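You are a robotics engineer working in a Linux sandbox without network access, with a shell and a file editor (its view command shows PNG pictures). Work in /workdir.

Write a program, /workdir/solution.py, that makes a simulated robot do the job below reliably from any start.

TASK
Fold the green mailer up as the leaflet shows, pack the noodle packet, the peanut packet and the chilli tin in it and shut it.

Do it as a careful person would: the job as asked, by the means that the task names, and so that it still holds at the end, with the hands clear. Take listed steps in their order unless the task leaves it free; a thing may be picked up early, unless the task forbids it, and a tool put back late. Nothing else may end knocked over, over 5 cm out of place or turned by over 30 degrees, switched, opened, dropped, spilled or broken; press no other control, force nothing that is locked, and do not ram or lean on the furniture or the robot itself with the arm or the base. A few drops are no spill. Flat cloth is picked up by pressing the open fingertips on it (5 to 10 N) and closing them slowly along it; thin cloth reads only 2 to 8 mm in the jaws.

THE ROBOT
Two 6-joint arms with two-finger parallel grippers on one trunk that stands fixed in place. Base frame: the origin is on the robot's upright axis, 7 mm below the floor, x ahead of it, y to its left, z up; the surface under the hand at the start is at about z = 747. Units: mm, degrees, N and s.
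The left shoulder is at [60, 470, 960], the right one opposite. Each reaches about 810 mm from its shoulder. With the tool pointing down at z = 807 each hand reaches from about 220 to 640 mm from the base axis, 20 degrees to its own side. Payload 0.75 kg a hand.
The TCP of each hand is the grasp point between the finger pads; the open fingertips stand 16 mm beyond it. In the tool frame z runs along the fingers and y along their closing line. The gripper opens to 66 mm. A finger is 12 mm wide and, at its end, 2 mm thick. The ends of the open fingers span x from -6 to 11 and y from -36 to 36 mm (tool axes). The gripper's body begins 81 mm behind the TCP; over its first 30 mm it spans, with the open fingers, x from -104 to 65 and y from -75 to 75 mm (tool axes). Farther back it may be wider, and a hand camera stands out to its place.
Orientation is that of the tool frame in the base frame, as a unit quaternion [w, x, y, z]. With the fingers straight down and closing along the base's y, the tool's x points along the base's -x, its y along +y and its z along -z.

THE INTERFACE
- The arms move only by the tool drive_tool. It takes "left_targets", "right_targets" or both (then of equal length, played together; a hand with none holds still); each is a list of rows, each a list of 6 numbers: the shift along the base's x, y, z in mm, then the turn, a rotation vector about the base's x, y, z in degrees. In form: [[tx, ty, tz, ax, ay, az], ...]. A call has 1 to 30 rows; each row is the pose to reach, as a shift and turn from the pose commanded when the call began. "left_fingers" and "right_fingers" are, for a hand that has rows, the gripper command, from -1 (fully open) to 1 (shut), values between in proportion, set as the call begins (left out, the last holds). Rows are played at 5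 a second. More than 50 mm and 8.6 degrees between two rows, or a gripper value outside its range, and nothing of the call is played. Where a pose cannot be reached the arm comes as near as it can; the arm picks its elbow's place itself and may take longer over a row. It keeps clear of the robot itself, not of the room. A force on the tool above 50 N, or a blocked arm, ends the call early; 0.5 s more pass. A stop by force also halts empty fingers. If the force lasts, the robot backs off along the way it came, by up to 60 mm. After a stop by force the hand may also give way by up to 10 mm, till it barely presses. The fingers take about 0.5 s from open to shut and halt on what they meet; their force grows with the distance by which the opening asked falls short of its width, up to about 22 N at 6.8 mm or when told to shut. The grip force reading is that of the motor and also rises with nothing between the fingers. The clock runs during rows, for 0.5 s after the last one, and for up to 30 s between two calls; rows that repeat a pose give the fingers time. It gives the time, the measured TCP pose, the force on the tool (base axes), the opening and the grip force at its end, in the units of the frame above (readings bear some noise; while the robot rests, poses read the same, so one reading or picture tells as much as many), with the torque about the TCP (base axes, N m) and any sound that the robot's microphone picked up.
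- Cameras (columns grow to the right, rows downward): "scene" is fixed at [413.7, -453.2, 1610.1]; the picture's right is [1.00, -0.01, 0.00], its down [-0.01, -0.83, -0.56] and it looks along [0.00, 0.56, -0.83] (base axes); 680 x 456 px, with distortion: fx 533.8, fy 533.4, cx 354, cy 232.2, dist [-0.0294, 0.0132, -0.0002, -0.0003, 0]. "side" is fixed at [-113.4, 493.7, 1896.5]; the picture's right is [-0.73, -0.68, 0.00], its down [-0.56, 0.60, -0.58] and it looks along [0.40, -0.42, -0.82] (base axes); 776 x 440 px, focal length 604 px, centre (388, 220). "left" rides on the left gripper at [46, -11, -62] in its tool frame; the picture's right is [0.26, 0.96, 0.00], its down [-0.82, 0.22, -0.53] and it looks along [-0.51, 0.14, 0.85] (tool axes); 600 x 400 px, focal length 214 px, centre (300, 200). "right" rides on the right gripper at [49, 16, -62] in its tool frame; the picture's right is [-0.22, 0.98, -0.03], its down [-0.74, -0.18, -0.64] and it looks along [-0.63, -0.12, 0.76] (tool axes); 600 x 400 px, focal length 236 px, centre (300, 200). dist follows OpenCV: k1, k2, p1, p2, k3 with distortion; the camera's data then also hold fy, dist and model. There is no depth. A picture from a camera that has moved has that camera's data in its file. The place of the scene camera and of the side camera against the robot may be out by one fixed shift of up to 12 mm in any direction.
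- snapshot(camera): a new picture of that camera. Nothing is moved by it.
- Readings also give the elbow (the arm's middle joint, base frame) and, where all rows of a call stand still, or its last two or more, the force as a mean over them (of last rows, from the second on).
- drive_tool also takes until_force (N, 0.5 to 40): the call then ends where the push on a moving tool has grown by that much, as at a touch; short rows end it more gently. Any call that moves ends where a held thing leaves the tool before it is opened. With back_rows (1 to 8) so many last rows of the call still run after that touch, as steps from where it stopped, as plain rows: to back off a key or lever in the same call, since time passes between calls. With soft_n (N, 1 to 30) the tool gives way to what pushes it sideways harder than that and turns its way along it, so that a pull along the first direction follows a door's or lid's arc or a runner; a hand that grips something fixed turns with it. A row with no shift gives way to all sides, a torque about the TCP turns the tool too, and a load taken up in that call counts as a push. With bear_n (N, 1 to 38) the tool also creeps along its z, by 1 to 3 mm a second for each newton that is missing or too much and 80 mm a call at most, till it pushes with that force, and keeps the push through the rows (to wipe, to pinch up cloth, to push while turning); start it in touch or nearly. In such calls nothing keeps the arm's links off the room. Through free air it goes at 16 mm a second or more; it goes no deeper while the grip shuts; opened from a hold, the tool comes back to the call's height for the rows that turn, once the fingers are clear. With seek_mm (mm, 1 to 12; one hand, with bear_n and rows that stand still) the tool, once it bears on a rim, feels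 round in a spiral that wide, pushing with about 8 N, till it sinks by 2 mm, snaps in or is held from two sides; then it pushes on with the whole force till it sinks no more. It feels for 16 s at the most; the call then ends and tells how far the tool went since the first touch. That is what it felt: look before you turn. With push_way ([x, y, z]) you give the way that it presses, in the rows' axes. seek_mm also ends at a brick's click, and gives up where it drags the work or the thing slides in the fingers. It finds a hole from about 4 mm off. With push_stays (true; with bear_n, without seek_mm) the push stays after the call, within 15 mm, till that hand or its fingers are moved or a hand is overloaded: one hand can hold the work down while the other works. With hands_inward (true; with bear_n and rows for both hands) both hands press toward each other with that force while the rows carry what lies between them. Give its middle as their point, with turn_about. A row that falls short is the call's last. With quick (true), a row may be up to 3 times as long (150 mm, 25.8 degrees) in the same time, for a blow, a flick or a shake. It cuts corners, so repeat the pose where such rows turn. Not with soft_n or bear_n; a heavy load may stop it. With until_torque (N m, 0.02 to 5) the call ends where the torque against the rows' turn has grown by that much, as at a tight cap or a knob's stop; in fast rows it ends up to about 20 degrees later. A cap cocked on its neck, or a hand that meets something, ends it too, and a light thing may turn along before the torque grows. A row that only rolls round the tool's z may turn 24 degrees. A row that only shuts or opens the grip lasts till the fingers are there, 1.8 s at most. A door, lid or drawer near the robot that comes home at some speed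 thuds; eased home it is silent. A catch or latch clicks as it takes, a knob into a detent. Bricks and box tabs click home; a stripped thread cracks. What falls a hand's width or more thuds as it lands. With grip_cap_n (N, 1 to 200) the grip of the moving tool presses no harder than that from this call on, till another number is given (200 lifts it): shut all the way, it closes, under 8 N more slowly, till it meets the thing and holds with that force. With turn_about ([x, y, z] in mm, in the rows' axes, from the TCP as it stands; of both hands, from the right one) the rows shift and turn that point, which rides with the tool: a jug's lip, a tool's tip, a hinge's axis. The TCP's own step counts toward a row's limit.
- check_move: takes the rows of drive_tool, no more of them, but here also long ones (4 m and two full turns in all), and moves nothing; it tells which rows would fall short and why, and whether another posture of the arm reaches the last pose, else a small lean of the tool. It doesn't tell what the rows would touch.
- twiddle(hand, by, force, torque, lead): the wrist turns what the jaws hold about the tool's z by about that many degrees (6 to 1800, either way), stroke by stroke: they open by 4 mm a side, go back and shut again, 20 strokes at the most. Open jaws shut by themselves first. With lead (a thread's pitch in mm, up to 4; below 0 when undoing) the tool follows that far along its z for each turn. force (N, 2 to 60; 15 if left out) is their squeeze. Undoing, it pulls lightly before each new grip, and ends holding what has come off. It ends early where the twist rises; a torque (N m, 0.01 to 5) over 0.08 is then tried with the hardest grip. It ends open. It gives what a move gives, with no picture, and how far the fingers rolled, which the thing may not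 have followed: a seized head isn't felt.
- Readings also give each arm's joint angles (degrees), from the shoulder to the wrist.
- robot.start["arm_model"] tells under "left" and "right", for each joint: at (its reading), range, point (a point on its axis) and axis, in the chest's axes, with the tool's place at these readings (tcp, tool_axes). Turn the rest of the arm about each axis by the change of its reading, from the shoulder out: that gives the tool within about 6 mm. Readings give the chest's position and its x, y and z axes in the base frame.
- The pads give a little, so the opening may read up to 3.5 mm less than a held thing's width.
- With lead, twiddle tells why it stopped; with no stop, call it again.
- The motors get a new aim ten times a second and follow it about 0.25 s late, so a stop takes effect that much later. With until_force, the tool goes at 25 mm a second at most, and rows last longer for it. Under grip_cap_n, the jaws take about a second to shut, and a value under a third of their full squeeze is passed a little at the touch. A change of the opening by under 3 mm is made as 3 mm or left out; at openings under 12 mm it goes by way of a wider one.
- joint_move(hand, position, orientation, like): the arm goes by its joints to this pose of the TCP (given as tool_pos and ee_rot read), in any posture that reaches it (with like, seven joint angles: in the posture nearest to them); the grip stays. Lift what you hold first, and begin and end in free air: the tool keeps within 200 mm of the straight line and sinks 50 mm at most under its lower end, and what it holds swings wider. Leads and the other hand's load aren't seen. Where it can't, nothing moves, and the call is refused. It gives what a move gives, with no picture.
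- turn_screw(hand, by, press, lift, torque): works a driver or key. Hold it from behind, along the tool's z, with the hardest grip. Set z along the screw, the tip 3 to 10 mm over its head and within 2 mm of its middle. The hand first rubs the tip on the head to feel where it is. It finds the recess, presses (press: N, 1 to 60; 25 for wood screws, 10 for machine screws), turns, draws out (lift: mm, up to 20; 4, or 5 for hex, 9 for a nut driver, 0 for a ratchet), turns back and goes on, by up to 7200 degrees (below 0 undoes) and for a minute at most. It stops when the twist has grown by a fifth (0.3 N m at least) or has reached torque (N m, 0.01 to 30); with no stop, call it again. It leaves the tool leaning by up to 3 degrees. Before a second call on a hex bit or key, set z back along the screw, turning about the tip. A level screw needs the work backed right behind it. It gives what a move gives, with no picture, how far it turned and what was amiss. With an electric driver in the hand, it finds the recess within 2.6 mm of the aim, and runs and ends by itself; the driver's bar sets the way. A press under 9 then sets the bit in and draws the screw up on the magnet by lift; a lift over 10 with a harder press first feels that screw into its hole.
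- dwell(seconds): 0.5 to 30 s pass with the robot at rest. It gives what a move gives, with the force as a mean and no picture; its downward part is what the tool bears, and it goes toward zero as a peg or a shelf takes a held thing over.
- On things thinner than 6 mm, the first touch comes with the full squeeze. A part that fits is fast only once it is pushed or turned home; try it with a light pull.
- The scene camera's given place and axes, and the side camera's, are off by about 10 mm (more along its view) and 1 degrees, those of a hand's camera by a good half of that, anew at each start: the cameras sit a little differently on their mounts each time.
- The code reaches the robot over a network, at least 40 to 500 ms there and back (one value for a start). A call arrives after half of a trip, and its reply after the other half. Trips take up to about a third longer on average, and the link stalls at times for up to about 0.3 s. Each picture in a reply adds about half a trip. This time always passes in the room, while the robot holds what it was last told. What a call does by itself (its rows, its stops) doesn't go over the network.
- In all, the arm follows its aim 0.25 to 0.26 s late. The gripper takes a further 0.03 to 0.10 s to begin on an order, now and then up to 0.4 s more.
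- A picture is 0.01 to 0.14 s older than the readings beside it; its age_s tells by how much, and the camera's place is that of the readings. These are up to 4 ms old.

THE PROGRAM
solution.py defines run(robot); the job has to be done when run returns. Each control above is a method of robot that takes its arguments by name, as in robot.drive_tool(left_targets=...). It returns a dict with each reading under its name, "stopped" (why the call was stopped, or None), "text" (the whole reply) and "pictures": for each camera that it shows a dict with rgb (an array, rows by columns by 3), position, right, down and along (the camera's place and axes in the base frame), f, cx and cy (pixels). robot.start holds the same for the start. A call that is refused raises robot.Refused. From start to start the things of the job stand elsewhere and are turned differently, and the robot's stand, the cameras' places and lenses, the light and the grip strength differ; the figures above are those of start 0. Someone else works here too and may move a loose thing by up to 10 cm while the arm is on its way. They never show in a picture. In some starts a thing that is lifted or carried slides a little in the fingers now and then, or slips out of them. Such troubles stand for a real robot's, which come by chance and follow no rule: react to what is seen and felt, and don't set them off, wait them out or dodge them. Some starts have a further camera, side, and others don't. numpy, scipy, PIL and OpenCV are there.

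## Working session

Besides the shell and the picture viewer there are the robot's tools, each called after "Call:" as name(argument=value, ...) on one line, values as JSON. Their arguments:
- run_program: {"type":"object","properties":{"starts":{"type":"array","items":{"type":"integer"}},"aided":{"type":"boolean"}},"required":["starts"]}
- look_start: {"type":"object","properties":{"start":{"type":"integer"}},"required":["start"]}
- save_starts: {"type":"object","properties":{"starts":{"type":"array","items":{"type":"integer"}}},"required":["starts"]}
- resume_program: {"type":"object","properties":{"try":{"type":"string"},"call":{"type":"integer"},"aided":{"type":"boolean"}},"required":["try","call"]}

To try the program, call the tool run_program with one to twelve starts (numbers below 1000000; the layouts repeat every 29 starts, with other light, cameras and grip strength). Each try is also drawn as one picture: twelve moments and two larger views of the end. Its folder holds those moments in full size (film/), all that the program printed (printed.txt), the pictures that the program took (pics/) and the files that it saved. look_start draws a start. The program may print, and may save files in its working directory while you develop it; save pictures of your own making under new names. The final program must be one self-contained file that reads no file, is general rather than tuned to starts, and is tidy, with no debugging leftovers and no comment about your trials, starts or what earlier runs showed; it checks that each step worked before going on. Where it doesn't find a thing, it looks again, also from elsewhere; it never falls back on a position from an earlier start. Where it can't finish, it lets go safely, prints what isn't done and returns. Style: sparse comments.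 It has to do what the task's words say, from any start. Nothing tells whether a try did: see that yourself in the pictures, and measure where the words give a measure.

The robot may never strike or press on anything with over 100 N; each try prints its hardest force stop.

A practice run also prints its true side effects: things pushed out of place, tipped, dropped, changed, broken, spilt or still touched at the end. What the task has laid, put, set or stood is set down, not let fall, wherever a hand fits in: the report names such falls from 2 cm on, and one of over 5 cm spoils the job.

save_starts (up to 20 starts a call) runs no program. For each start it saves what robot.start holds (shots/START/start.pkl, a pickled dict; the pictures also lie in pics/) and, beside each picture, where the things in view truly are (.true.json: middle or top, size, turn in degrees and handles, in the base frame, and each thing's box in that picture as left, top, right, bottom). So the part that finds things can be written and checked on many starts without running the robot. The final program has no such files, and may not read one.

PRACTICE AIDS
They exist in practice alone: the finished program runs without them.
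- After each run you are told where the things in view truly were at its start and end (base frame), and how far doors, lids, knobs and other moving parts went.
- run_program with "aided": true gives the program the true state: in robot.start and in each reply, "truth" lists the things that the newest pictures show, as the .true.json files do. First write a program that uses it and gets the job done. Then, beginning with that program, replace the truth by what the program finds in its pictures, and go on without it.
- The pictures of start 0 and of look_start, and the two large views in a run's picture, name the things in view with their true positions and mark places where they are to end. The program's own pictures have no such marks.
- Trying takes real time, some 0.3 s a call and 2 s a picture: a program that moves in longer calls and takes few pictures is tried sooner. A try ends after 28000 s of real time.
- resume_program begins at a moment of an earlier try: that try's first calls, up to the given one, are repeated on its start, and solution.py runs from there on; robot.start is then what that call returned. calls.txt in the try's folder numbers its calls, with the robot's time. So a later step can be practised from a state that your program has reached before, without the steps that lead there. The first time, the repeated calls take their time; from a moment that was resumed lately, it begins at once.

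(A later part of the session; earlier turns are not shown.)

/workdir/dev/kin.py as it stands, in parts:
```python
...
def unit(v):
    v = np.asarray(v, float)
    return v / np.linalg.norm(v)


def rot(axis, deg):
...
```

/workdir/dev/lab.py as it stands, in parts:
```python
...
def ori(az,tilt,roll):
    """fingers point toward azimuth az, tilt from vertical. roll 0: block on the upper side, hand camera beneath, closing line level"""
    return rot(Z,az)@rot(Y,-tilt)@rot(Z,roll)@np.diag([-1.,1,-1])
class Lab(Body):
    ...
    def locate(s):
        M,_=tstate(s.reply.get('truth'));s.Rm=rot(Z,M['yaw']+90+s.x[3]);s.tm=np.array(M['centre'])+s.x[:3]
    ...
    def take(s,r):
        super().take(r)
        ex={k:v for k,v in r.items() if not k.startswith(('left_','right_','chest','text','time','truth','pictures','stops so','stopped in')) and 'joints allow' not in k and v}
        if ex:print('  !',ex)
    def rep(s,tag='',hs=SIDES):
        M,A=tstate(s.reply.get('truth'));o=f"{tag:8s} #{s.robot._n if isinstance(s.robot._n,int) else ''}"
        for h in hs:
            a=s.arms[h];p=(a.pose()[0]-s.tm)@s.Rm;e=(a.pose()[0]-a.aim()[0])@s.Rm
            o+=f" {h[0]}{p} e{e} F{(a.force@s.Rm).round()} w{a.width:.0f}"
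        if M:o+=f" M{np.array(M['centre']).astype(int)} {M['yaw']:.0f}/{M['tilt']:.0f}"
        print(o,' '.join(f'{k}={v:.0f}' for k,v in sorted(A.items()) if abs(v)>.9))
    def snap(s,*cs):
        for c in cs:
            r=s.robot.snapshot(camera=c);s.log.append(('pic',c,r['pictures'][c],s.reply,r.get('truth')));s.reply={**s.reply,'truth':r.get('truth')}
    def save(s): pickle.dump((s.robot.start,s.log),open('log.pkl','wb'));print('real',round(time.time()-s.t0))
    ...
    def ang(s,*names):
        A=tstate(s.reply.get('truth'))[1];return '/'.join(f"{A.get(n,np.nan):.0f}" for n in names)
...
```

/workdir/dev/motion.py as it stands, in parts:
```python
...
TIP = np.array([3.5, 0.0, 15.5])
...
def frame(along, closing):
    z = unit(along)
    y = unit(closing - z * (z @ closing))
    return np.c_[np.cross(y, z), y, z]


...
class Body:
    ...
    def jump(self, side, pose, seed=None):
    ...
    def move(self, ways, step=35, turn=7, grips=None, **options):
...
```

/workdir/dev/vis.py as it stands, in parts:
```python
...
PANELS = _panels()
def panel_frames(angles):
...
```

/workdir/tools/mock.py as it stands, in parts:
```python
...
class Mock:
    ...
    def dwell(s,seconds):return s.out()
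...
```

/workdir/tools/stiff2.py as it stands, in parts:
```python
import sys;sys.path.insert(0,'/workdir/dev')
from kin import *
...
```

```bash
cd /workdir && cat > dev/geo.py <<'EOF'
"""offline clearance checks and drawing"""
import cv2, numpy as np
from scipy.spatial import ConvexHull
from motion import *
from vis import PANELS, panel_frames
def box(x,y,z): return [(a,b,c) for a in x for b in y for c in z]
_c={}
def parts(w,side='right'):
    key=(round(w),side)
    if key in _c:return _c[key]
    P={}
    for s,n in((1,'f+'),(-1,'f-')):
        h=w/2
        P[n]=box((-2,9),(s*h,s*(h+2.5)),(15.5,))+box((-19,26),(s*h,s*(h+20)),(-35,))+box((-25,32),(s*h,s*(h+20)),(-50,-75))
    P['rail']=box((-25,38),(-75,75),(-75,-100))
    P['block']=box((-112,-60),(-21,21),(-92,-145))+box((-30,),(-21,21),(-110,-145))
    cy=16 if side=='right' else -11
    P['cam']=box((34,65),(cy-18,cy+18),(-52,-88))
    P['motor']=box((-32,32),(-32,32),(-100,-225))
    out={}
    for n,v in P.items():
        v=np.array(v,float)-TIP;H=ConvexHull(v)
        pts=[v]
        for a,b,c in H.simplices:
            for i,j in((a,b),(b,c),(a,c)):
                k=int(np.linalg.norm(v[i]-v[j])/8)+2;pts.append(np.linspace(v[i],v[j],k))
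        out[n]=(v,H.simplices,np.unique(H.equations.round(5),axis=0),np.unique(np.vstack(pts).round(1),axis=0))
    _c[key]=out;return out
def dist(pts,pose,w,side):
    L=(pts-pose[0])@pose[1]
    return {n:(L@e[:,:3].T+e[:,3]).max(1).min() for n,(v,_,e,_) in parts(w,side).items()}
def cloud(pose,w,side): return np.vstack([p[3] for p in parts(w,side).values()])@pose[1].T+pose[0]
def _pp():
    o={}
    for n,(_,_,_,poly) in PANELS.items():
        poly=np.array(poly,np.float32);lo,hi=poly.min(0),poly.max(0)
        g=[(a,b) for a in np.arange(lo[0],hi[0],4) for b in np.arange(lo[1],hi[1],4) if cv2.pointPolygonTest(poly,(float(a),float(b)),False)>0]
        for a,b in zip(poly,np.roll(poly,-1,0)):g+=list(np.linspace(a,b,int(np.linalg.norm(a-b)/2)+2))
        o[n]=np.c_[np.array(g),np.zeros(len(g))]
    return o
PP=_pp()
def check(hands,angles,lim=8):
    """hands {side:(pose,w)} in the mailer frame"""
    out=[];F=panel_frames(angles)
    for s,(pose,w) in hands.items():
        for n,(R,t) in F.items():
            for k,d in dist(PP[n]@R.T+t,pose,w,s).items():
                if d-1.6<lim:out.append(f'{s[0]}.{k}-{n}:{d-1.6:.0f}')
        for k,p in parts(w,s).items():
            z=(p[0]@pose[1].T+pose[0])[:,2].min()+1.6
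            if z<lim:out.append(f'{s[0]}.{k}-table:{z:.0f}')
    if len(hands)==2:
        d=dist(cloud(*hands['left'],'left'),*hands['right'],'right');k=min(d,key=d.get)
        if d[k]<30:out.append(f'HANDS r.{k}:{d[k]:.0f}')
    return ' '.join(out)
def draw(hands,angles,az=-120,el=30,size=330,scale=.62,centre=(20,0,70),text=''):
    d=-np.array([np.cos(np.radians(el))*np.cos(np.radians(az)),np.cos(np.radians(el))*np.sin(np.radians(az)),np.sin(np.radians(el))])
    r=unit(np.cross(d,Z));C=np.array([r,np.cross(d,r),d])
    img=np.full((size,size,3),235,np.uint8);zb=np.full((size,size),1e9);yy,xx=np.mgrid[:size,:size]
    def poly(v,col):
        q=(v-centre)@C.T*scale+[size/2,size/2,0];n=np.cross(q-q.mean(0),np.roll(q,-1,0)-q.mean(0)).sum(0)
        if abs(n[2])<1e-6:return
        m=np.zeros((size,size),np.uint8);cv2.fillPoly(m,[np.round(q[:,:2]).astype(np.int32)],1)
        z=np.clip(q[0,2]-(n[0]*(xx-q[0,0])+n[1]*(yy-q[0,1]))/n[2],q[:,2].min(),q[:,2].max());k=(m>0)&(z<zb);zb[k]=z[k]
        img[k]=np.array(col)*(.45+.55*abs(unit(n)@unit([.3,.6,.7])))
    for i,(n,(R,t)) in enumerate(panel_frames(angles).items()):
        p=np.array(PANELS[n][3]);poly(np.c_[p,np.zeros(len(p))]@R.T+t,(70+i%3*25,170+i%2*30,70))
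    for s,(pose,w) in hands.items():
        for n,(v,tri,_,_) in parts(w,s).items():
            for t in tri:poly(v[t]@pose[1].T+pose[0],(220,120,90) if s=='left' else (90,110,230))
    cv2.putText(img,text,(3,14),0,.45,(0,0,0));return img
def sheet(imgs,name,cols=4):
    imgs=list(imgs)+[np.zeros_like(imgs[0])]*(-len(imgs)%cols)
    cv2.imwrite(name,np.vstack([np.hstack(imgs[i:i+cols]) for i in range(0,len(imgs),cols)]))
EOF
cat >> dev/lab.py <<'EOF'
c=lambda t:np.cos(np.radians(t));s=lambda t:np.sin(np.radians(t));tn=lambda t:np.tan(np.radians(t))
U,V=X,Y
def T(tu,tv,closing):
    """fingers point down and toward +u by tu, toward +v by tv"""
    return frame(rot(X,tv)@rot(Y,-tu)@-Z,np.array(closing,float))
EOF
cat > solution.py <<'EOF'
import sys; sys.path.insert(0,'/workdir/dev')
from lab import *
def run(robot):
    b=Lab(robot);P=b.P;F=b.F;a=b.arms['right']
    H=T(0,-35,U)
    b.jump('left',F(25,30,50,H));b.move({'left':[F(25,30,8,H)]},grips={'left':36})
    b.move({'left':[F(25,30,5,H,f=(0,0,-4)),F(25,30,5,H,f=(0,0,-12)),F(25,30,5,H,f=(0,0,-22))]});b.rep('hold',['left'])
    R=T(8,0,-U);dy=33;v=-35
    b.jump('right',F(-126,v,40,R,dy));b.move({'right':[F(-126,v,6,R,dy)]});b.rep('near',['right'])
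    b.move({'right':[F(-126,v,-1,R,dy),F(-126,v,-1,R,dy,f=(0,0,-3))]});b.rep('touch',['right'])
    b.move({'right':[F(-122,v,-1,R,dy,f=(3,0,-2)),F(-119.4,v,-1,R,dy,f=(7,0,-1.5))]});b.rep('edge',['right']);b.snap('right')
    e=(a.pose()[0]+a.pose()[1][:,1]*dy-b.tm)@b.Rm-[-119.4,v,-1];print(e)
    def arc(t,r,R,N=0,dz=0):return F(-56.5-r*c(t)+e[0],v,-1+e[2]+r*s(t)+dz,R,dy,f=(N*c(t),0,-N*s(t)))
    for ts in((2,5,8,11),(15,20,25),(30,35,40,45)):
        b.move({'right':[arc(t,63,R,6) for t in ts]});b.rep(f'lift{ts[-1]}',['right'])
    b.snap('scene');b.rep('held')
    b.move({'right':[arc(t,r,R,N) for t,r,N in((35,63,3),(25,63,1),(20,72,0))]});b.rep('free',['right'])
    b.save()
EOF
./mk; cat > /tmp/t.py <<'EOF'
import sys; sys.path.insert(0,'/workdir/dev')
from lab import *
from geo import *
def F(u,v,z,R,dy=0):return np.array([u,v,z])-R[:,1]*dy,R
H=T(0,-35,U);R=T(8,0,-U);im=[]
for t in(0,45,90,145):
    r=63 if t<60 else 50
    h={'left':(F(25,30,5,H),36),'right':(F(-56.5-r*c(t),-35,r*s(t),R,33),66)}
    print(t,check(h,{'front':t}));im.append(draw(h,{'front':t},az=-160))
sheet(im,'view/a.png')
EOF
python3 /tmp/t.py
```

```text
ok 13
0 l.f+-base:0 l.f--base:0 l.f+-back:7 l.f+-table:3 l.f--table:3 r.f--base:7 r.f+-front:-2 r.f--front:7 r.f+-table:1 HANDS r.block:27
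45 l.f+-base:0 l.f--base:0 l.f+-back:7 l.f+-table:3 l.f--table:3 r.f+-front:-2 HANDS r.rail:11
90 l.f+-base:0 l.f--base:0 l.rail-front:7 l.f+-back:7 l.rail-fearL:5 l.f+-table:3 l.f--table:3 r.f+-front:-1 HANDS r.rail:4
145 l.f+-base:0 l.f--base:0 l.f--front:-8 l.cam-front:6 l.f+-back:7 l.f--fearL:4 l.cam-fearL:2 l.f+-table:3 l.f--table:3 r.f+-front:-1 HANDS r.block:-17
```

View /workdir/view/a.png

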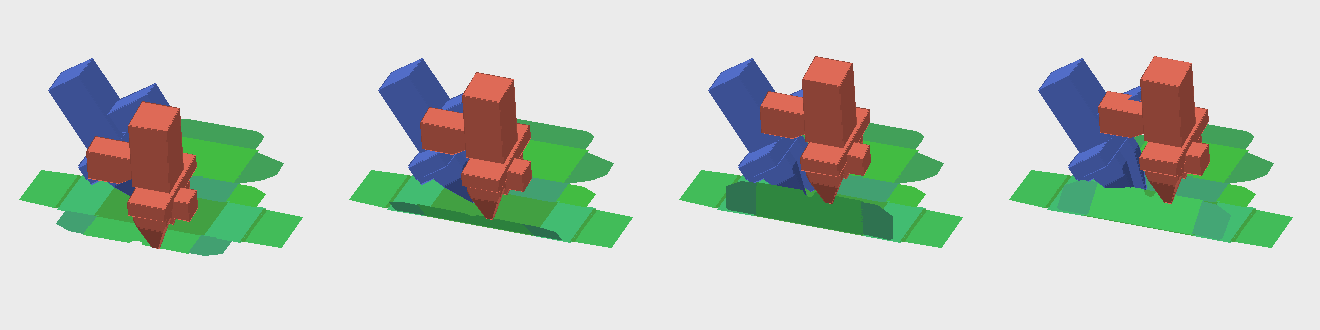

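```bash
cd /workdir && sed -i 's/F(25,30,/F(30,50,/g; s/R=T(8,0,-U);dy=33;v=-35/R=T(8,5,-U);dy=33;v=-40/' solution.py && ./mk
```

```text
ok 13
```

Call:
run_program(starts=[0], aided=true)

```text
start 0: the program ran to its end; ended at 15 s after 13 calls; force stops 0; side effects: kit box is still touched; picture: runs/013_start0/film.png
truly, at the start (base frame, mm): green mailer middle [368.0, -96.0, 749.0], turned -99.0 degrees; noodle packet middle [299.0, 245.0, 764.0], turned 94.0 degrees; green mailer inside top [372.0, -96.0, 750.0], turned -99.0 degrees; peanut packet middle [365.0, 238.0, 764.0], turned 97.0 degrees; chilli tin middle [504.0, 223.0, 764.0], turned 102.0 degrees; small goods board middle [394.0, 239.0, 751.0], turned -87.0 degrees; green mailer front wall middle [282.0, -81.0, 749.0], turned to 0.0 degrees (shut 90.0, open 0.0); green mailer left front ear middle [302.0, 32.0, 749.0], turned to -0.0 degrees (shut 90.0, open 0.0); green mailer left inner wall middle [400.0, 96.0, 749.0], turned to 0.0 degrees (shut 90.0, open 0.0); green mailer left outer wall middle [389.0, 28.0, 749.0], turned to -0.0 degrees (shut 90.0, open 0.0); green mailer left wall top middle [394.0, 62.0, 749.0], turned to 0.0 degrees (shut 90.0, open 0.0); green mailer right front ear middle [264.0, -195.0, 749.0], turned to -0.0 degrees (shut 90.0, open 0.0); green mailer right outer wall middle [348.0, -219.0, 749.0], turned to -0.0 degrees (shut 90.0, open 0.0); green mailer back wall middle [455.0, -110.0, 749.0], turned to -0.0 degrees (shut 90.0, open 0.0); green mailer left back ear middle [472.0, 3.0, 749.0], turned to 0.0 degrees (shut 90.0, open 0.0); green mailer right wall top middle [342.0, -253.0, 749.0], turned to 0.0 degrees (shut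 90.0, open 0.0)
truly, at the end (base frame, mm): green mailer middle [368.0, -96.0, 749.0], turned -100.0 degrees; noodle packet middle [299.0, 245.0, 764.0], turned 94.0 degrees; green mailer inside top [372.0, -97.0, 750.0], turned -100.0 degrees; peanut packet middle [365.0, 238.0, 764.0], turned 97.0 degrees; chilli tin middle [504.0, 223.0, 764.0], turned 102.0 degrees; green mailer front wall middle [282.0, -82.0, 749.0], turned to 0.0 degrees (shut 90.0, open 0.0); green mailer left outer wall middle [389.0, 27.0, 749.0], turned to 0.0 degrees (shut 90.0, open 0.0); green mailer back wall middle [455.0, -111.0, 749.0], turned to 0.0 degrees (shut 90.0, open 0.0); green mailer left back ear middle [473.0, 3.0, 749.0], turned to 0.0 degrees (shut 90.0, open 0.0); green mailer right front ear middle [264.0, -195.0, 749.0], turned to 0.0 degrees (shut 90.0, open 0.0); green mailer left wall top middle [395.0, 61.0, 749.0], turned to -0.0 degrees (shut 90.0, open 0.0); green mailer left front ear middle [302.0, 31.0, 749.0], turned to 0.0 degrees (shut 90.0, open 0.0); green mailer right outer wall middle [348.0, -220.0, 749.0], turned to 0.0 degrees (shut 90.0, open 0.0); green mailer left inner wall middle [400.0, 95.0, 749.0], turned to -0.0 degrees (shut 90.0, open 0.0); green mailer left lid wing middle [558.0, -22.0, 749.0], turned to 0.0 degrees (shut 90.0, open 0.0); green mailer lid middle [540.0, -125.0, 749.0], turned to -0.0 degrees (shut 90.0, open 0.0)
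truly, parts that move: green mailer front wall turns from 90 (shut) to 0 (open) degrees: 0 at the start, 0 to 0 on the way, 0 at the end; green mailer left front ear turns from 90 (shut) to 0 (open) degrees: -0 at the start, -0 to -0 on the way, 0 at the end; green mailer left inner wall turns from 90 (shut) to 0 (open) degrees: 0 at the start, 0 to 0 on the way, -0 at the end; green mailer left outer wall turns from 90 (shut) to 0 (open) degrees: -0 at the start, -0 to -0 on the way, 0 at the end; green mailer left wall top turns from 90 (shut) to 0 (open) degrees: 0 at the start, 0 to 0 on the way, -0 at the end; green mailer right front ear turns from 90 (shut) to 0 (open) degrees: -0 at the start, -0 to -0 on the way, 0 at the end; green mailer right outer wall turns from 90 (shut) to 0 (open) degrees: -0 at the start, -0 to -0 on the way, 0 at the end; green mailer back wall turns from 90 (shut) to 0 (open) degrees: -0 at the start, -0 to -0 on the way, 0 at the end
hold     #4 l[30.5 49.2  5.4] e[ 0.6 -0.9  0.4] F[-10.  10.  31.] w36 M[368 -96 749] -100/0 
near     #6 r[-93.1 -41.7  11.5] e[ 0.3 -1.3  0.9] F[0. 2. 3.] w66 M[368 -96 749] -100/0 
touch    #7 r[-93.9 -40.8   1.7] e[-0.5 -0.4 -1.8] F[-2. -2.  3.] w66 M[368 -96 749] -100/0 
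edge     #8 r[-92.  -40.6   1.7] e[-5.2 -0.2 -1.9] F[-11.  -5.  -0.] w66 M[368 -96 749] -100/0 
[-5.3 -0.7 -1.7]
lift11   #10 r[-76.4 -44.5  15.1] e[14.6 -4.1  1.2] F[-1. -0. -5.] w66 M[368 -96 749] -100/0 
lift25   #11 r[-74.3 -45.   28.1] e[12.  -4.6 -0.4] F[-1.  0. -5.] w66 M[368 -96 749] -100/0 
lift45   #12 r[-64.4 -46.6  42.3] e[ 9.3 -6.2 -4.1] F[-1. -0. -5.] w66 M[368 -96 749] -100/0 
held     #13 l[30.4 49.1  5.3] e[ 0.5 -0.9  0.3] F[-9.  8. 32.] w36 r[-64.4 -46.6  42.3] e[ 9.3 -6.2 -4.1] F[-1. -0. -5.] w66 M[368 -96 749] -100/0 
free     #14 r[-97.3 -40.1  27.4] e[-0.4  0.3  0.9] F[ 3.  7. -4.] w66 M[368 -96 749] -100/0 
real 28
```

```bash
cd /workdir && ls runs/013_start0/pics && python3 -c "
import cv2,glob
im=cv2.imread(sorted(glob.glob('runs/013_start0/pics/*right.png'))[-1]);cv2.imwrite('view/a.png',cv2.resize(im,None,fx=2,fy=2,interpolation=cv2.INTER_CUBIC))"
```

```text
000_left.json
000_left.png
000_right.json
000_right.png
000_scene.json
000_scene.png
000_side.json
000_side.png
009_right.json
009_right.png
014_scene.json
014_scene.png
```

View /workdir/view/a.png

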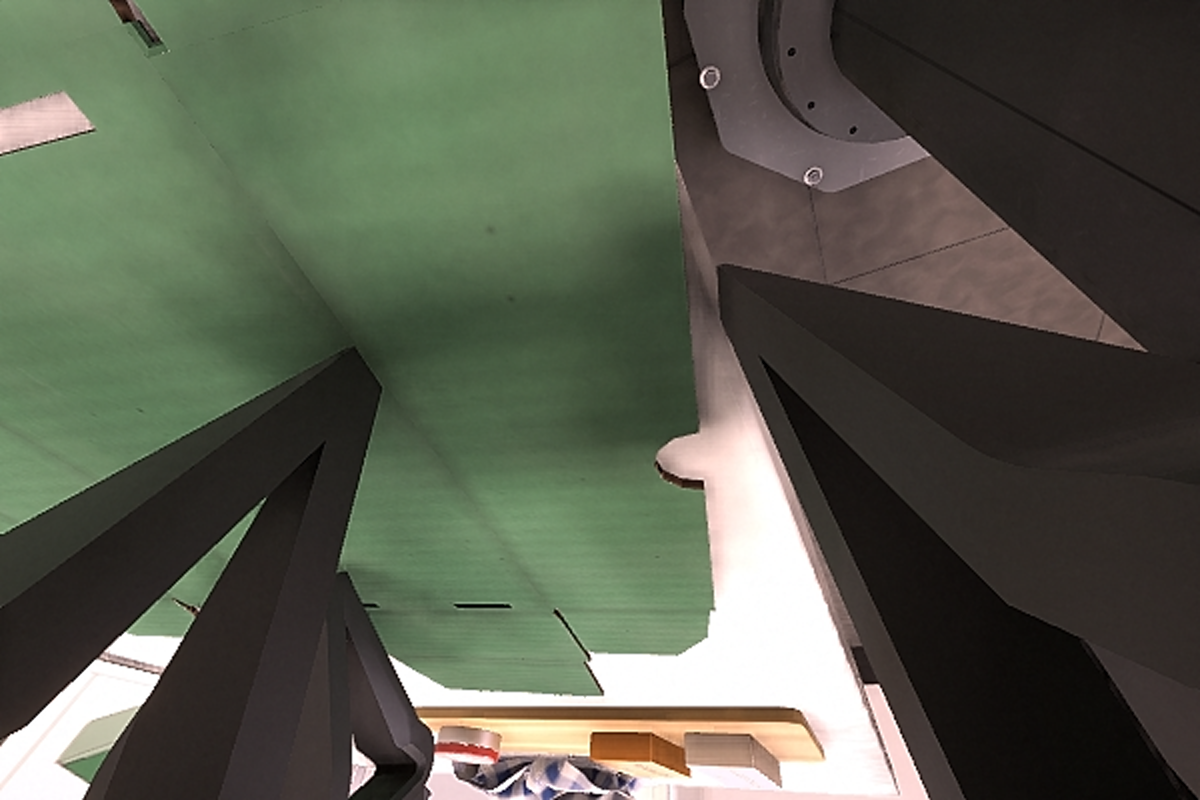

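```bash
cd /workdir && cat > solution.py <<'EOF'
import sys; sys.path.insert(0,'/workdir/dev')
from lab import *
def run(robot):
    b=Lab(robot);P=b.P;F=b.F;a=b.arms['right']
    H=T(0,-35,U)
    b.jump('left',F(30,50,50,H));b.move({'left':[F(30,50,8,H)]},grips={'left':36})
    b.move({'left':[F(30,50,5,H,f=(0,0,-3)),F(30,50,5,H,f=(0,0,-6)),F(52,50,5,H,f=(2,0,-6))]},step=8);b.rep('drag',['left']);b.locate()
    p,R=b.arms['left'].pose()
    b.move({'left':[(p,R,np.r_[0,0,-f,0,0,0]) for f in(6,14,22)]});b.rep('hold',['left']);b.locate()
    R=T(8,5,-U);dy=33;v=-40
    b.jump('right',F(-126,v,40,R,dy))
    for N in(4,7,11):
        b.move({'right':[F(-126,v,20,R,dy),F(-126,v,6,R,dy)]})
        b.move({'right':[F(-126,v,-1,R,dy),F(-126,v,-1,R,dy,f=(0,0,-3))]});b.rep('touch',['right'])
        b.move({'right':[F(-122,v,-1,R,dy,f=(3,0,-2)),F(-119.4,v,-1,R,dy,f=(N+1,0,-1.5))]});b.rep('edge',['right']);b.snap('right')
        e=(a.pose()[0]+a.pose()[1][:,1]*dy-b.tm)@b.Rm-[-119.4,v,-1];print(e)
        def arc(t,r,R,N=0,dz=0):return F(-56.5-r*c(t)+e[0],v,-1+e[2]+r*s(t)+dz,R,dy,f=(N*c(t),0,-N*s(t)))
        for ts in((2,5,8,11),(15,20,25),(30,35,40,45)):
            b.move({'right':[arc(t,63,R,N) for t in ts]});b.rep(f'lift{ts[-1]}',['right'])
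        b.move({'right':[arc(t,r,R,N) for t,r,N in((35,63,3),(25,63,1),(20,72,0))]});b.rep('free',['right'])
        if float(b.ang('front'))>5:break
    b.save()
EOF
./mk
```

```text
ok 29
```

Call:
run_program(starts=[0], aided=true)

```text
start 0: the program ran to its end; ended at 33 s after 29 calls; force stops 0; side effects: kit box is still touched; picture: runs/014_start0/film.png
truly, at the start (base frame, mm): green mailer middle [368.0, -96.0, 749.0], turned -99.0 degrees; noodle packet middle [299.0, 245.0, 764.0], turned 94.0 degrees; green mailer inside top [372.0, -96.0, 750.0], turned -99.0 degrees; peanut packet middle [365.0, 238.0, 764.0], turned 97.0 degrees; chilli tin middle [504.0, 223.0, 764.0], turned 102.0 degrees; small goods board middle [394.0, 239.0, 751.0], turned -87.0 degrees; green mailer front wall middle [282.0, -81.0, 749.0], turned to 0.0 degrees (shut 90.0, open 0.0); green mailer left front ear middle [302.0, 32.0, 749.0], turned to -0.0 degrees (shut 90.0, open 0.0); green mailer left inner wall middle [400.0, 96.0, 749.0], turned to 0.0 degrees (shut 90.0, open 0.0); green mailer left outer wall middle [389.0, 28.0, 749.0], turned to -0.0 degrees (shut 90.0, open 0.0); green mailer left wall top middle [394.0, 62.0, 749.0], turned to 0.0 degrees (shut 90.0, open 0.0); green mailer right front ear middle [264.0, -195.0, 749.0], turned to -0.0 degrees (shut 90.0, open 0.0); green mailer right outer wall middle [348.0, -219.0, 749.0], turned to -0.0 degrees (shut 90.0, open 0.0); green mailer back wall middle [455.0, -110.0, 749.0], turned to -0.0 degrees (shut 90.0, open 0.0); green mailer left back ear middle [472.0, 3.0, 749.0], turned to 0.0 degrees (shut 90.0, open 0.0); green mailer right wall top middle [342.0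, -253.0, 749.0], turned to 0.0 degrees (shut 90.0, open 0.0)
truly, at the end (base frame, mm): green mailer middle [409.0, -97.0, 749.0], turned -93.0 degrees; noodle packet middle [299.0, 245.0, 764.0], turned 94.0 degrees; green mailer inside top [413.0, -97.0, 750.0], turned -93.0 degrees; peanut packet middle [365.0, 238.0, 764.0], turned 97.0 degrees; chilli tin middle [504.0, 223.0, 764.0], turned 102.0 degrees; green mailer front wall middle [322.0, -93.0, 749.0], turned to -0.0 degrees (shut 90.0, open 0.0); green mailer left outer wall middle [416.0, 28.0, 749.0], turned to 0.1 degrees (shut 90.0, open 0.0); green mailer left back ear middle [502.0, 13.0, 749.0], turned to 0.0 degrees (shut 90.0, open 0.0); green mailer back wall middle [497.0, -102.0, 749.0], turned to 0.0 degrees (shut 90.0, open 0.0); green mailer right front ear middle [317.0, -208.0, 749.0], turned to 0.0 degrees (shut 90.0, open 0.0); green mailer left wall top middle [417.0, 62.0, 749.0], turned to -0.0 degrees (shut 90.0, open 0.0); green mailer left front ear middle [329.0, 22.0, 749.0], turned to 0.0 degrees (shut 90.0, open 0.0); green mailer left inner wall middle [419.0, 97.0, 749.0], turned to -0.0 degrees (shut 90.0, open 0.0); green mailer right outer wall middle [403.0, -222.0, 749.0], turned to 0.3 degrees (shut 90.0, open 0.0); green mailer left lid wing middle [589.0, -1.0, 749.0], turned to 0.0 degrees (shut 90.0, open 0.0); green mailer lid middle [584.0, -106.0, 749.0], turned to -0.0 degrees (shut 90.0, open 0.0)
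truly, parts that move: green mailer front wall turns from 90 (shut) to 0 (open) degrees: 0 at the start, 0 to 8.6 on the way, -0 at the end; green mailer left front ear turns from 90 (shut) to 0 (open) degrees: -0 at the start, -0 to -0 on the way, 0 at the end; green mailer left inner wall turns from 90 (shut) to 0 (open) degrees: 0 at the start, 0 to 0 on the way, -0 at the end; green mailer left outer wall turns from 90 (shut) to 0 (open) degrees: -0 at the start, -0 to 0.1 on the way, 0.1 at the end; green mailer left wall top turns from 90 (shut) to 0 (open) degrees: 0 at the start, 0 to 0 on the way, -0 at the end; green mailer right front ear turns from 90 (shut) to 0 (open) degrees: -0 at the start, -0 to -0 on the way, 0 at the end; green mailer right outer wall turns from 90 (shut) to 0 (open) degrees: -0 at the start, -0 to 0.3 on the way, 0.3 at the end; green mailer back wall turns from 90 (shut) to 0 (open) degrees: -0 at the start, -0 to -0 on the way, 0 at the end
drag     #4 l[53.8 51.6  5.4] e[1.9 1.5 0.4] F[-10.   7.   9.] w36 M[391 -98 749] -99/0 
hold     #5 l[30.7 50.   5.4] e[ 0.   0.2 -0.1] F[-1.  1. 30.] w36 M[391 -98 749] -99/0 
touch    #8 r[-93.3 -40.3   4.8] e[0.1 0.1 1.2] F[ 0. -1. 12.] w66 M[391 -98 749] -99/0 
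edge     #9 r[-91.  -40.    4.5] e[-4.3  0.4  1. ] F[-11.  -9.   9.] w66 M[391 -98 749] -99/0 
[-4.3  0.1  1.1]
lift11   #11 r[-81.2 -43.7  17.6] e[ 8.9 -3.3  0.9] F[-0.  1. -4.] w66 M[392 -98 749] -99/0 front=1
lift25   #12 r[-77.3 -44.4  30.1] e[ 8.  -4.  -1.2] F[-1.  0. -4.] w66 M[392 -98 749] -99/0 front=1
lift45   #13 r[-66.8 -44.6  46.9] e[ 6.  -4.2 -2.3] F[-1.  0. -5.] w66 M[392 -98 749] -99/0 front=1
free     #14 r[-96.4 -40.4  29. ] e[-0.5 -0.  -0.3] F[ 3.  7. -3.] w66 M[392 -98 749] -99/0 front=1
touch    #16 r[-92.8 -42.2   4.8] e[ 0.6 -1.8  1.2] F[-3. -8. 14.] w66 M[392 -98 749] -99/0 front=1
edge     #17 r[-85.5 -42.2   4.9] e[ 1.3 -1.8  1.3] F[-12.  -7.   7.] w66 M[392 -98 749] -99/0 front=1
[ 1.2 -1.8  1.3]
lift11   #19 r[-80.4 -44.6  13.3] e[ 4.1 -4.3 -3.6] F[-6.  0. -8.] w66 M[395 -99 749] -98/0 front=9
lift25   #20 r[-65.  -46.5  30.2] e[14.8 -6.1 -1.3] F[-1. -0. -5.] w66 M[396 -99 749] -98/0 
lift45   #21 r[-57.1 -47.6  44.6] e[10.2 -7.2 -4.8] F[-0. -0. -5.] w66 M[396 -99 749] -98/0 
free     #22 r[-90.7 -40.9  29.5] e[-0.3 -0.5 -0. ] F[ 4.  6. -5.] w66 M[396 -99 749] -98/0 
touch    #24 r[-94.2 -42.1   4.8] e[-0.8 -1.7  1.2] F[ -5. -11.  14.] w66 M[396 -99 749] -98/0 
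edge     #25 r[-71.2 -47.1   5. ] e[15.6 -6.7  1.4] F[-7. -5.  7.] w66 M[404 -98 749] -95/0 
[15.6 -5.8  1.2]
lift11   #27 r[-43.7 -48.2  20. ] e[26.4 -7.8  3.2] F[ 1.  2. -5.] w66 M[409 -97 749] -93/0 
lift25   #28 r[-42.5 -51.5  29.5] e[ 22.8 -11.1  -1.9] F[ 0.  0. -5.] w66 M[409 -97 749] -93/0 
lift45   #29 r[-36.  -53.1  42.1] e[ 16.8 -12.8  -7.2] F[-1.  1. -5.] w66 M[409 -97 749] -93/0 
free     #30 r[-74.6 -39.5  31.6] e[1.3 0.9 2.2] F[ 3.  6. -2.] w66 M[409 -97 749] -93/0 
real 67
```

```bash
cd /workdir && cat runs/010_start0/solution.py | head -30; cat runs/010_start0/printed.txt | head -24 | cut -c1-170
```

```text
import sys; sys.path.insert(0,'/workdir/dev')
from lab import *
c=lambda t:np.cos(np.radians(t));s=lambda t:np.sin(np.radians(t))
def run(robot):
    b=Lab(robot);P=b.P;F=b.F;a=b.arms['right']
    L=ori(-55,35,0);R=ori(90,55,-90);dy=-33
    b.jump('right',P(80,-170,80,R))
    b.jump('left',P(88,50,80,L))
    b.snap('right')
    b.move({'left':[P(88,50,20,L)],'right':[F(80,-155,25,R,dy)]},grips={'left':0,'right':66})
    b.move({'left':[P(88,50,3,L),F(88,50,3,L,f=(0,0,-12))]},step=6);b.rep();b.locate()
    def arc(t,r,f=0,R=R,dy=dy): return F(80,-90-r*c(t),r*s(t),R,dy,f=(0,f*c(t),-f*s(t)))
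    for top,f in((15,1),(15,2),(30,3),(45,3)):
        t0=float(b.ang('bearR'));t0=0 if np.isnan(t0) else t0
        b.move({'right':[arc(t0+5,60),arc(t0+.5,58)]},step=5)
        b.move({'right':[arc(t0+.5,52,f)]},step=2);print(b.rel('right',dy),a.force,end=' ')
        b.move({'right':[arc(t,52,f) for t in np.linspace(t0,top,9)[1:]]});print(top,f,b.ang('bearR','back'),b.rel('right',dy),end=' ')
        b.move({'right':[arc(top,65)]});print('->',b.ang('bearR','back'))
    b.move({'right':[arc(1,65),arc(1,42)]},step=5);b.rep('under',['right'])
    def Rt(t): return ori(90,min(60,55) if t<110 else 55-(t-110)*.5,-90)
    for top,wait in((45,0),(60,0),(75,0),(90,0),(90,10),(105,0),(120,0)):
        b.move({'right':[arc(t,42,0,Rt(t)) for t in np.linspace(1,top,12)[1:]]});print(top,b.ang('bearR','back'),a.force,(a.pose()[0]-a.aim()[0])@b.Rm,end=' ')
        if wait:b.take(robot.dwell(seconds=wait))
        b.move({'right':[arc(t,42,0,Rt(t)) for t in np.linspace(top,1,12)[1:]]});print('->',b.ang('bearR','back'),end=' ')
        b.take(robot.dwell(seconds=5));print('->',b.ang('bearR','back'))
    b.take(robot.dwell(seconds=30));b.rep()
    b.snap('right')
    b.save()
         #6 l[90.7 48.   5.2] e[ 2.7 -2.   2.2] F[-6.  4. 19.] w0 r[  79.4 -135.4   51.5] e[-0.6  0.7 -0.6] F[-5. -2.  4.] w66 M[371 -99 749] -99/0 
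[  80.8 -142.7    1.4] [-6.3 -4.6  4.8] 15 1 1/0 [  77.7 -139.    13. ] -> 1/0
[  79.9 -142.7    1.9] [-7.4 -3.6  5.6] 15 2 0/0 [  75.6 -137.9   13.7] -> 0/0
[  79.1 -142.3    1. ] [-6.2 -5.5  4.8] 30 3 0/0 [  74.1 -131.2   26.1] -> 0/0
[  78.6 -142.5    1.3] [-5.8 -5.5  3.3] 45 3 0/0 [  74.5 -124.    35.3] -> 0/0
under    #23 r[  87.6 -121.6   27.3] e[ 7.6 -8.5 -0.5] F[-5. -8.  6.] w66 M[374 -98 749] -99/0 
45 0/-0 [-1.1 -1.  -6. ] [-0.3 -0.2  0.4] -> -0/-0 -> -0/-0
60 0/-0 [-0.3 -0.6 -5.4] [0.1 0.4 0.3] -> -0/-0 -> -0/-0
75 0/-0 [ 0.9  0.2 -5.3] [0.7 0.2 2. ] -> -0/-0 -> -0/-0
90 0/-0 [-5.7 -2.2  2.9] [0.4 0.5 0.6] -> -0/-0 -> -0/-0
90 0/-0 [-6.2 -1.8  2.6] [0.1 0.8 0.1] -> -0/-0 -> -0/-0
105 0/-0 [-5.5 -3.   4.2] [-0.3  0.6  0.5] -> -0/-0 -> -0/-0
120 0/-0 [-1.6 -0.8 -4.5] [-0.6  0.8  1.7] -> -0/-0 -> -0/-0
         #46 l[90.9 52.5  5.2] e[6.4 0.  2.2] F[-4.  4. 18.] w0 r[  80.6 -112.1   30. ] e[0.6 0.9 2.1] F[-5. -2.  6.] w66 M[375 -98 749] -99/0 
real 221
```

```bash
cd /workdir && cat > solution.py <<'EOF'
import sys; sys.path.insert(0,'/workdir/dev')
from lab import *
def run(robot):
    b=Lab(robot);P=b.P;F=b.F;a=b.arms['right']
    H=T(0,-40,U)
    b.jump('left',F(20,50,50,H));b.move({'left':[F(20,50,8,H)]},grips={'left':40})
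    b.move({'left':[F(20,50,5,H,f=(0,0,-3)),F(20,50,5,H,f=(0,0,-6)),F(50,50,5,H,f=(2,0,-6))]},step=8)
    p,R=b.arms['left'].pose()
    b.move({'left':[(p,R,np.r_[0,0,-f,0,0,0]) for f in(6,16,26)]});b.rep('hold',['left']);b.locate()
    R=ori(90,55,-90);dy=-33;u=-78
    b.jump('right',F(u,-152,40,R,dy))
    def arc(t,r,f=0,dz=0): return F(u,-90-r*c(t),r*s(t)+dz,R,dy,f=(0,f*c(t),-f*s(t)))
    for N in(6,9):
        b.move({'right':[arc(15,62),arc(5,60),arc(.5,58)]},step=8)
        b.move({'right':[arc(.5,52,0),arc(.5,52,N/2),arc(.5,52,N)]},step=2);b.rep('edge',['right'])
        for ts in((2,5,8,11),(15,20,25),(30,35)):
            b.move({'right':[arc(t,52,N) for t in ts]});b.rep(f'lift{ts[-1]}',['right'])
        b.take(robot.dwell(seconds=3))
        b.move({'right':[arc(20,52,N/2),arc(15,62)]});b.rep('free',['right']);b.locate()
        if float(b.ang('fearR'))>3:break
    u=-95
    b.move({'right':[arc(2,62),arc(1.5,42)]},step=5);b.rep('under',['right'])
    b.move({'right':[F(u,-115,6,R,dy),F(-105,-100,7,R,dy,f=(0,2,2))]},step=5);b.rep('in',['right'])
    b.move({'right':[F(-108,-80,5,R,dy,f=(0,4,3))]},step=5);b.rep('in',['right']);b.snap('right')
    for t in(15,25,35,45):
        b.move({'right':[F(-56.5-52*c(t),-80,52*s(t),ori(90-t,55,-90),dy)]},step=5);b.rep(f'wall{t}',['right'])
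    b.snap('scene')
    b.take(robot.dwell(seconds=5));b.rep('held',['right'])
    R=ori(45,55,-90)
    b.move({'right':[F(-115,-85,15,R,dy),F(-140,-100,15,R,dy)]},step=8);b.rep('free',['right'])
    b.save()
EOF
./mk
```

```text
ok 30
```

Call:
run_program(starts=[0], aided=true)

```text
start 0: the program ran to its end; ended at 51 s after 30 calls; force stops 0; side effects: kit box is still touched; kit box right front ear is still touched; picture: runs/015_start0/film.png
truly, at the start (base frame, mm): green mailer middle [368.0, -96.0, 749.0], turned -99.0 degrees; noodle packet middle [299.0, 245.0, 764.0], turned 94.0 degrees; green mailer inside top [372.0, -96.0, 750.0], turned -99.0 degrees; peanut packet middle [365.0, 238.0, 764.0], turned 97.0 degrees; chilli tin middle [504.0, 223.0, 764.0], turned 102.0 degrees; small goods board middle [394.0, 239.0, 751.0], turned -87.0 degrees; green mailer front wall middle [282.0, -81.0, 749.0], turned to 0.0 degrees (shut 90.0, open 0.0); green mailer left front ear middle [302.0, 32.0, 749.0], turned to -0.0 degrees (shut 90.0, open 0.0); green mailer left inner wall middle [400.0, 96.0, 749.0], turned to 0.0 degrees (shut 90.0, open 0.0); green mailer left outer wall middle [389.0, 28.0, 749.0], turned to -0.0 degrees (shut 90.0, open 0.0); green mailer left wall top middle [394.0, 62.0, 749.0], turned to 0.0 degrees (shut 90.0, open 0.0); green mailer right front ear middle [264.0, -195.0, 749.0], turned to -0.0 degrees (shut 90.0, open 0.0); green mailer right outer wall middle [348.0, -219.0, 749.0], turned to -0.0 degrees (shut 90.0, open 0.0); green mailer back wall middle [455.0, -110.0, 749.0], turned to -0.0 degrees (shut 90.0, open 0.0); green mailer left back ear middle [472.0, 3.0, 749.0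], turned to 0.0 degrees (shut 90.0, open 0.0); green mailer right wall top middle [342.0, -253.0, 749.0], turned to 0.0 degrees (shut 90.0, open 0.0)
truly, at the end (base frame, mm): green mailer middle [401.0, -94.0, 749.0], turned -103.0 degrees; noodle packet middle [299.0, 245.0, 764.0], turned 94.0 degrees; green mailer inside top [404.0, -95.0, 750.0], turned -103.0 degrees; peanut packet middle [365.0, 238.0, 764.0], turned 97.0 degrees; chilli tin middle [504.0, 223.0, 764.0], turned 102.0 degrees; green mailer right front ear middle [296.0, -186.0, 768.0], turned to 21.9 degrees (shut 90.0, open 0.0); green mailer left outer wall middle [429.0, 28.0, 749.0], turned to 0.0 degrees (shut 90.0, open 0.0); green mailer left back ear middle [511.0, -2.0, 749.0], turned to 0.0 degrees (shut 90.0, open 0.0); green mailer back wall middle [486.0, -114.0, 749.0], turned to 0.0 degrees (shut 90.0, open 0.0); green mailer front wall middle [317.0, -75.0, 760.0], turned to 20.6 degrees (shut 90.0, open 0.0); green mailer left wall top middle [437.0, 62.0, 749.0], turned to -0.0 degrees (shut 90.0, open 0.0); green mailer right outer wall middle [372.0, -216.0, 749.0], turned to 0.0 degrees (shut 90.0, open 0.0); green mailer left front ear middle [344.0, 37.0, 759.0], turned to 0.0 degrees (shut 90.0, open 0.0); green mailer right wall top middle [364.0, -250.0, 749.0], turned to 0.0 degrees (shut 90.0, open 0.0); green mailer left inner wall middle [444.0, 95.0, 749.0], turned to -0.0 degrees (shut 90.0, open 0.0); green mailer right inner wall middle [357.0, -283.0, 749.0], turned to -0.0 degrees (shut 90.0, open 0.0)
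truly, parts that move: green mailer front wall turns from 90 (shut) to 0 (open) degrees: 0 at the start, 0 to 35.4 on the way, 20.6 at the end; green mailer left front ear turns from 90 (shut) to 0 (open) degrees: -0 at the start, -0 to -0 on the way, 0 at the end; green mailer left inner wall turns from 90 (shut) to 0 (open) degrees: 0 at the start, 0 to 0 on the way, -0 at the end; green mailer left outer wall turns from 90 (shut) to 0 (open) degrees: -0 at the start, -0 to -0 on the way, 0 at the end; green mailer left wall top turns from 90 (shut) to 0 (open) degrees: 0 at the start, 0 to 0 on the way, -0 at the end; green mailer right front ear turns from 90 (shut) to 0 (open) degrees: -0 at the start, -0 to 36.2 on the way, 21.9 at the end; green mailer right outer wall turns from 90 (shut) to 0 (open) degrees: -0 at the start, -0 to 0.1 on the way, 0 at the end; green mailer back wall turns from 90 (shut) to 0 (open) degrees: -0 at the start, -0 to -0 on the way, 0 at the end
hold     #5 l[52.1 51.8  5.8] e[ 0.5  0.2 -0. ] F[-2.  2. 35.] w40 M[ 400 -101  749] -99/0 
edge     #8 r[ -77.4 -121.5   28. ] e[0.6 1.5 0.5] F[-1. -8.  4.] w66 M[ 400 -100  749] -100/0 
lift11   #9 r[ -82.4 -117.1   39.5] e[-4.5  5.   2.6] F[ 2.  0. -7.] w66 M[ 400 -100  749] -100/0 
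lift25   #10 r[ -82.5 -114.6   50.7] e[-4.6  3.6  1.7] F[ 3.  0. -8.] w66 M[ 400 -100  749] -100/0 
lift35   #11 r[ -82.  -110.1   57.4] e[-4.1  3.6  0.5] F[-0. -2. -6.] w66 M[ 400 -100  749] -100/0 
free     #13 r[ -79.1 -130.8   42.5] e[-1.1  0.1 -0.6] F[2. 2. 3.] w66 M[ 400 -100  749] -100/0 
edge     #15 r[ -77.6 -121.7   27.9] e[0.4 1.3 0.4] F[ -1. -12.   6.] w66 M[400 -98 749] -100/0 
lift11   #16 r[ -79.3 -120.1   38.3] e[-1.4  2.   1.4] F[ 4. -6. -8.] w66 M[400 -98 749] -100/0 fearR=10
lift25   #17 r[ -79.4 -116.3   50.6] e[-1.4  1.9  1.6] F[ 4. -3. -6.] w66 M[400 -98 749] -100/0 fearR=24
lift35   #18 r[ -83.9 -108.4   58. ] e[-5.9  5.3  1.1] F[-1. -2. -5.] w66 M[400 -98 749] -100/0 fearR=6
free     #20 r[ -78.6 -130.9   42.5] e[-0.6  0.1 -0.6] F[2. 2. 3.] w66 M[400 -98 749] -100/0 fearR=6
under    #21 r[ -94.7 -113.2   27.7] e[ 0.2 -0.2 -0.4] F[-3. -3.  3.] w66 M[400 -98 749] -100/0 fearR=9
in       #22 r[-100.1  -82.6   36. ] e[ 4.9 -1.5  2. ] F[ 1. -6. -3.] w66 M[400 -98 749] -100/0 fearR=36 front=2
in       #23 r[-109.3  -63.3   30.3] e[-1.3 -2.2 -1.8] F[ -4. -12.   2.] w66 M[398 -95 749] -103/0 fearR=35 front=6
wall15   #25 r[-104.1  -65.3   36.3] e[-2.3 -3.6 -4.2] F[  3.   3. -14.] w66 M[398 -94 749] -103/0 fearR=35 front=11
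wall25   #26 r[-99.7 -67.1  41.3] e[-4.1 -4.2 -7.7] F[  3.   3. -16.] w66 M[399 -94 749] -103/0 fearR=35 front=16
wall35   #27 r[-93.6 -69.4  48.5] e[-5.4 -4.9 -8.3] F[ -2.  -4. -15.] w66 M[399 -95 749] -103/0 fearR=36 front=25
wall45   #28 r[-86.8 -72.1  54.2] e[-7.  -5.4 -9.5] F[ -4.  -6. -12.] w66 M[400 -95 749] -103/0 fearR=34 front=33
held     #30 r[-85.4 -72.2  55.7] e[-5.5 -5.6 -8.1] F[ -2.  -4. -14.] w66 M[400 -95 749] -103/0 fearR=34 front=35
  ! {'right hand out of reach, approached as far as the arm can': "row 4 (row 4: the arm would meet the robot's body; short by 7.0 mm and 0.0 degrees)"}
free     #31 r[-96.5 -72.8  45.4] e[30.  13.9  3.4] F[2. 1. 3.] w66 M[401 -94 749] -103/0 fearR=22 front=21
real 106
```

```bash
cd /workdir && cat > /tmp/t.py <<'EOF'
import sys; sys.path.insert(0,'/workdir/dev')
from lab import *
from geo import *
def F(u,v,z,R,dy=0):return np.array([u,v,z])-R[:,1]*dy,R
im=[]
for H,hv in((T(-10,-42,U),0),):
  for t,tu in((20,30),(60,25),(100,20),(150,20)):
    r=63 if t<65 else 52
    R=T(tu,35,-U)
    h={'left':(F(45,hv,5,H),40),'right':(F(-56.5-r*c(t),-22,r*s(t),R,33),66)}
    print(t,check(h,{'front':t}));im.append(draw(h,{'front':t},az=-160))
sheet(im,'view/a.png')
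EOF
python3 /tmp/t.py
```

```text
20 l.f+-base:6 l.f--base:2 l.cam-base:8 l.f+-back:-1 l.cam-back:7 l.cam-bearL:7 l.f+-table:0 l.f--table:6 r.f+-front:-1
60 l.f+-base:6 l.f--base:2 l.cam-base:8 l.f+-back:-1 l.cam-back:7 l.cam-bearL:7 l.f+-table:0 l.f--table:6 r.f+-front:-1
100 l.f+-base:6 l.f--base:2 l.cam-base:8 l.f+-back:-1 l.cam-back:7 l.cam-bearL:7 l.f+-table:0 l.f--table:6 r.f+-front:-1
150 l.f+-base:6 l.f--base:2 l.cam-base:8 l.f+-back:-1 l.cam-back:7 l.cam-bearL:7 l.f+-table:0 l.f--table:6 r.f+-front:-2 HANDS r.f+:26
```

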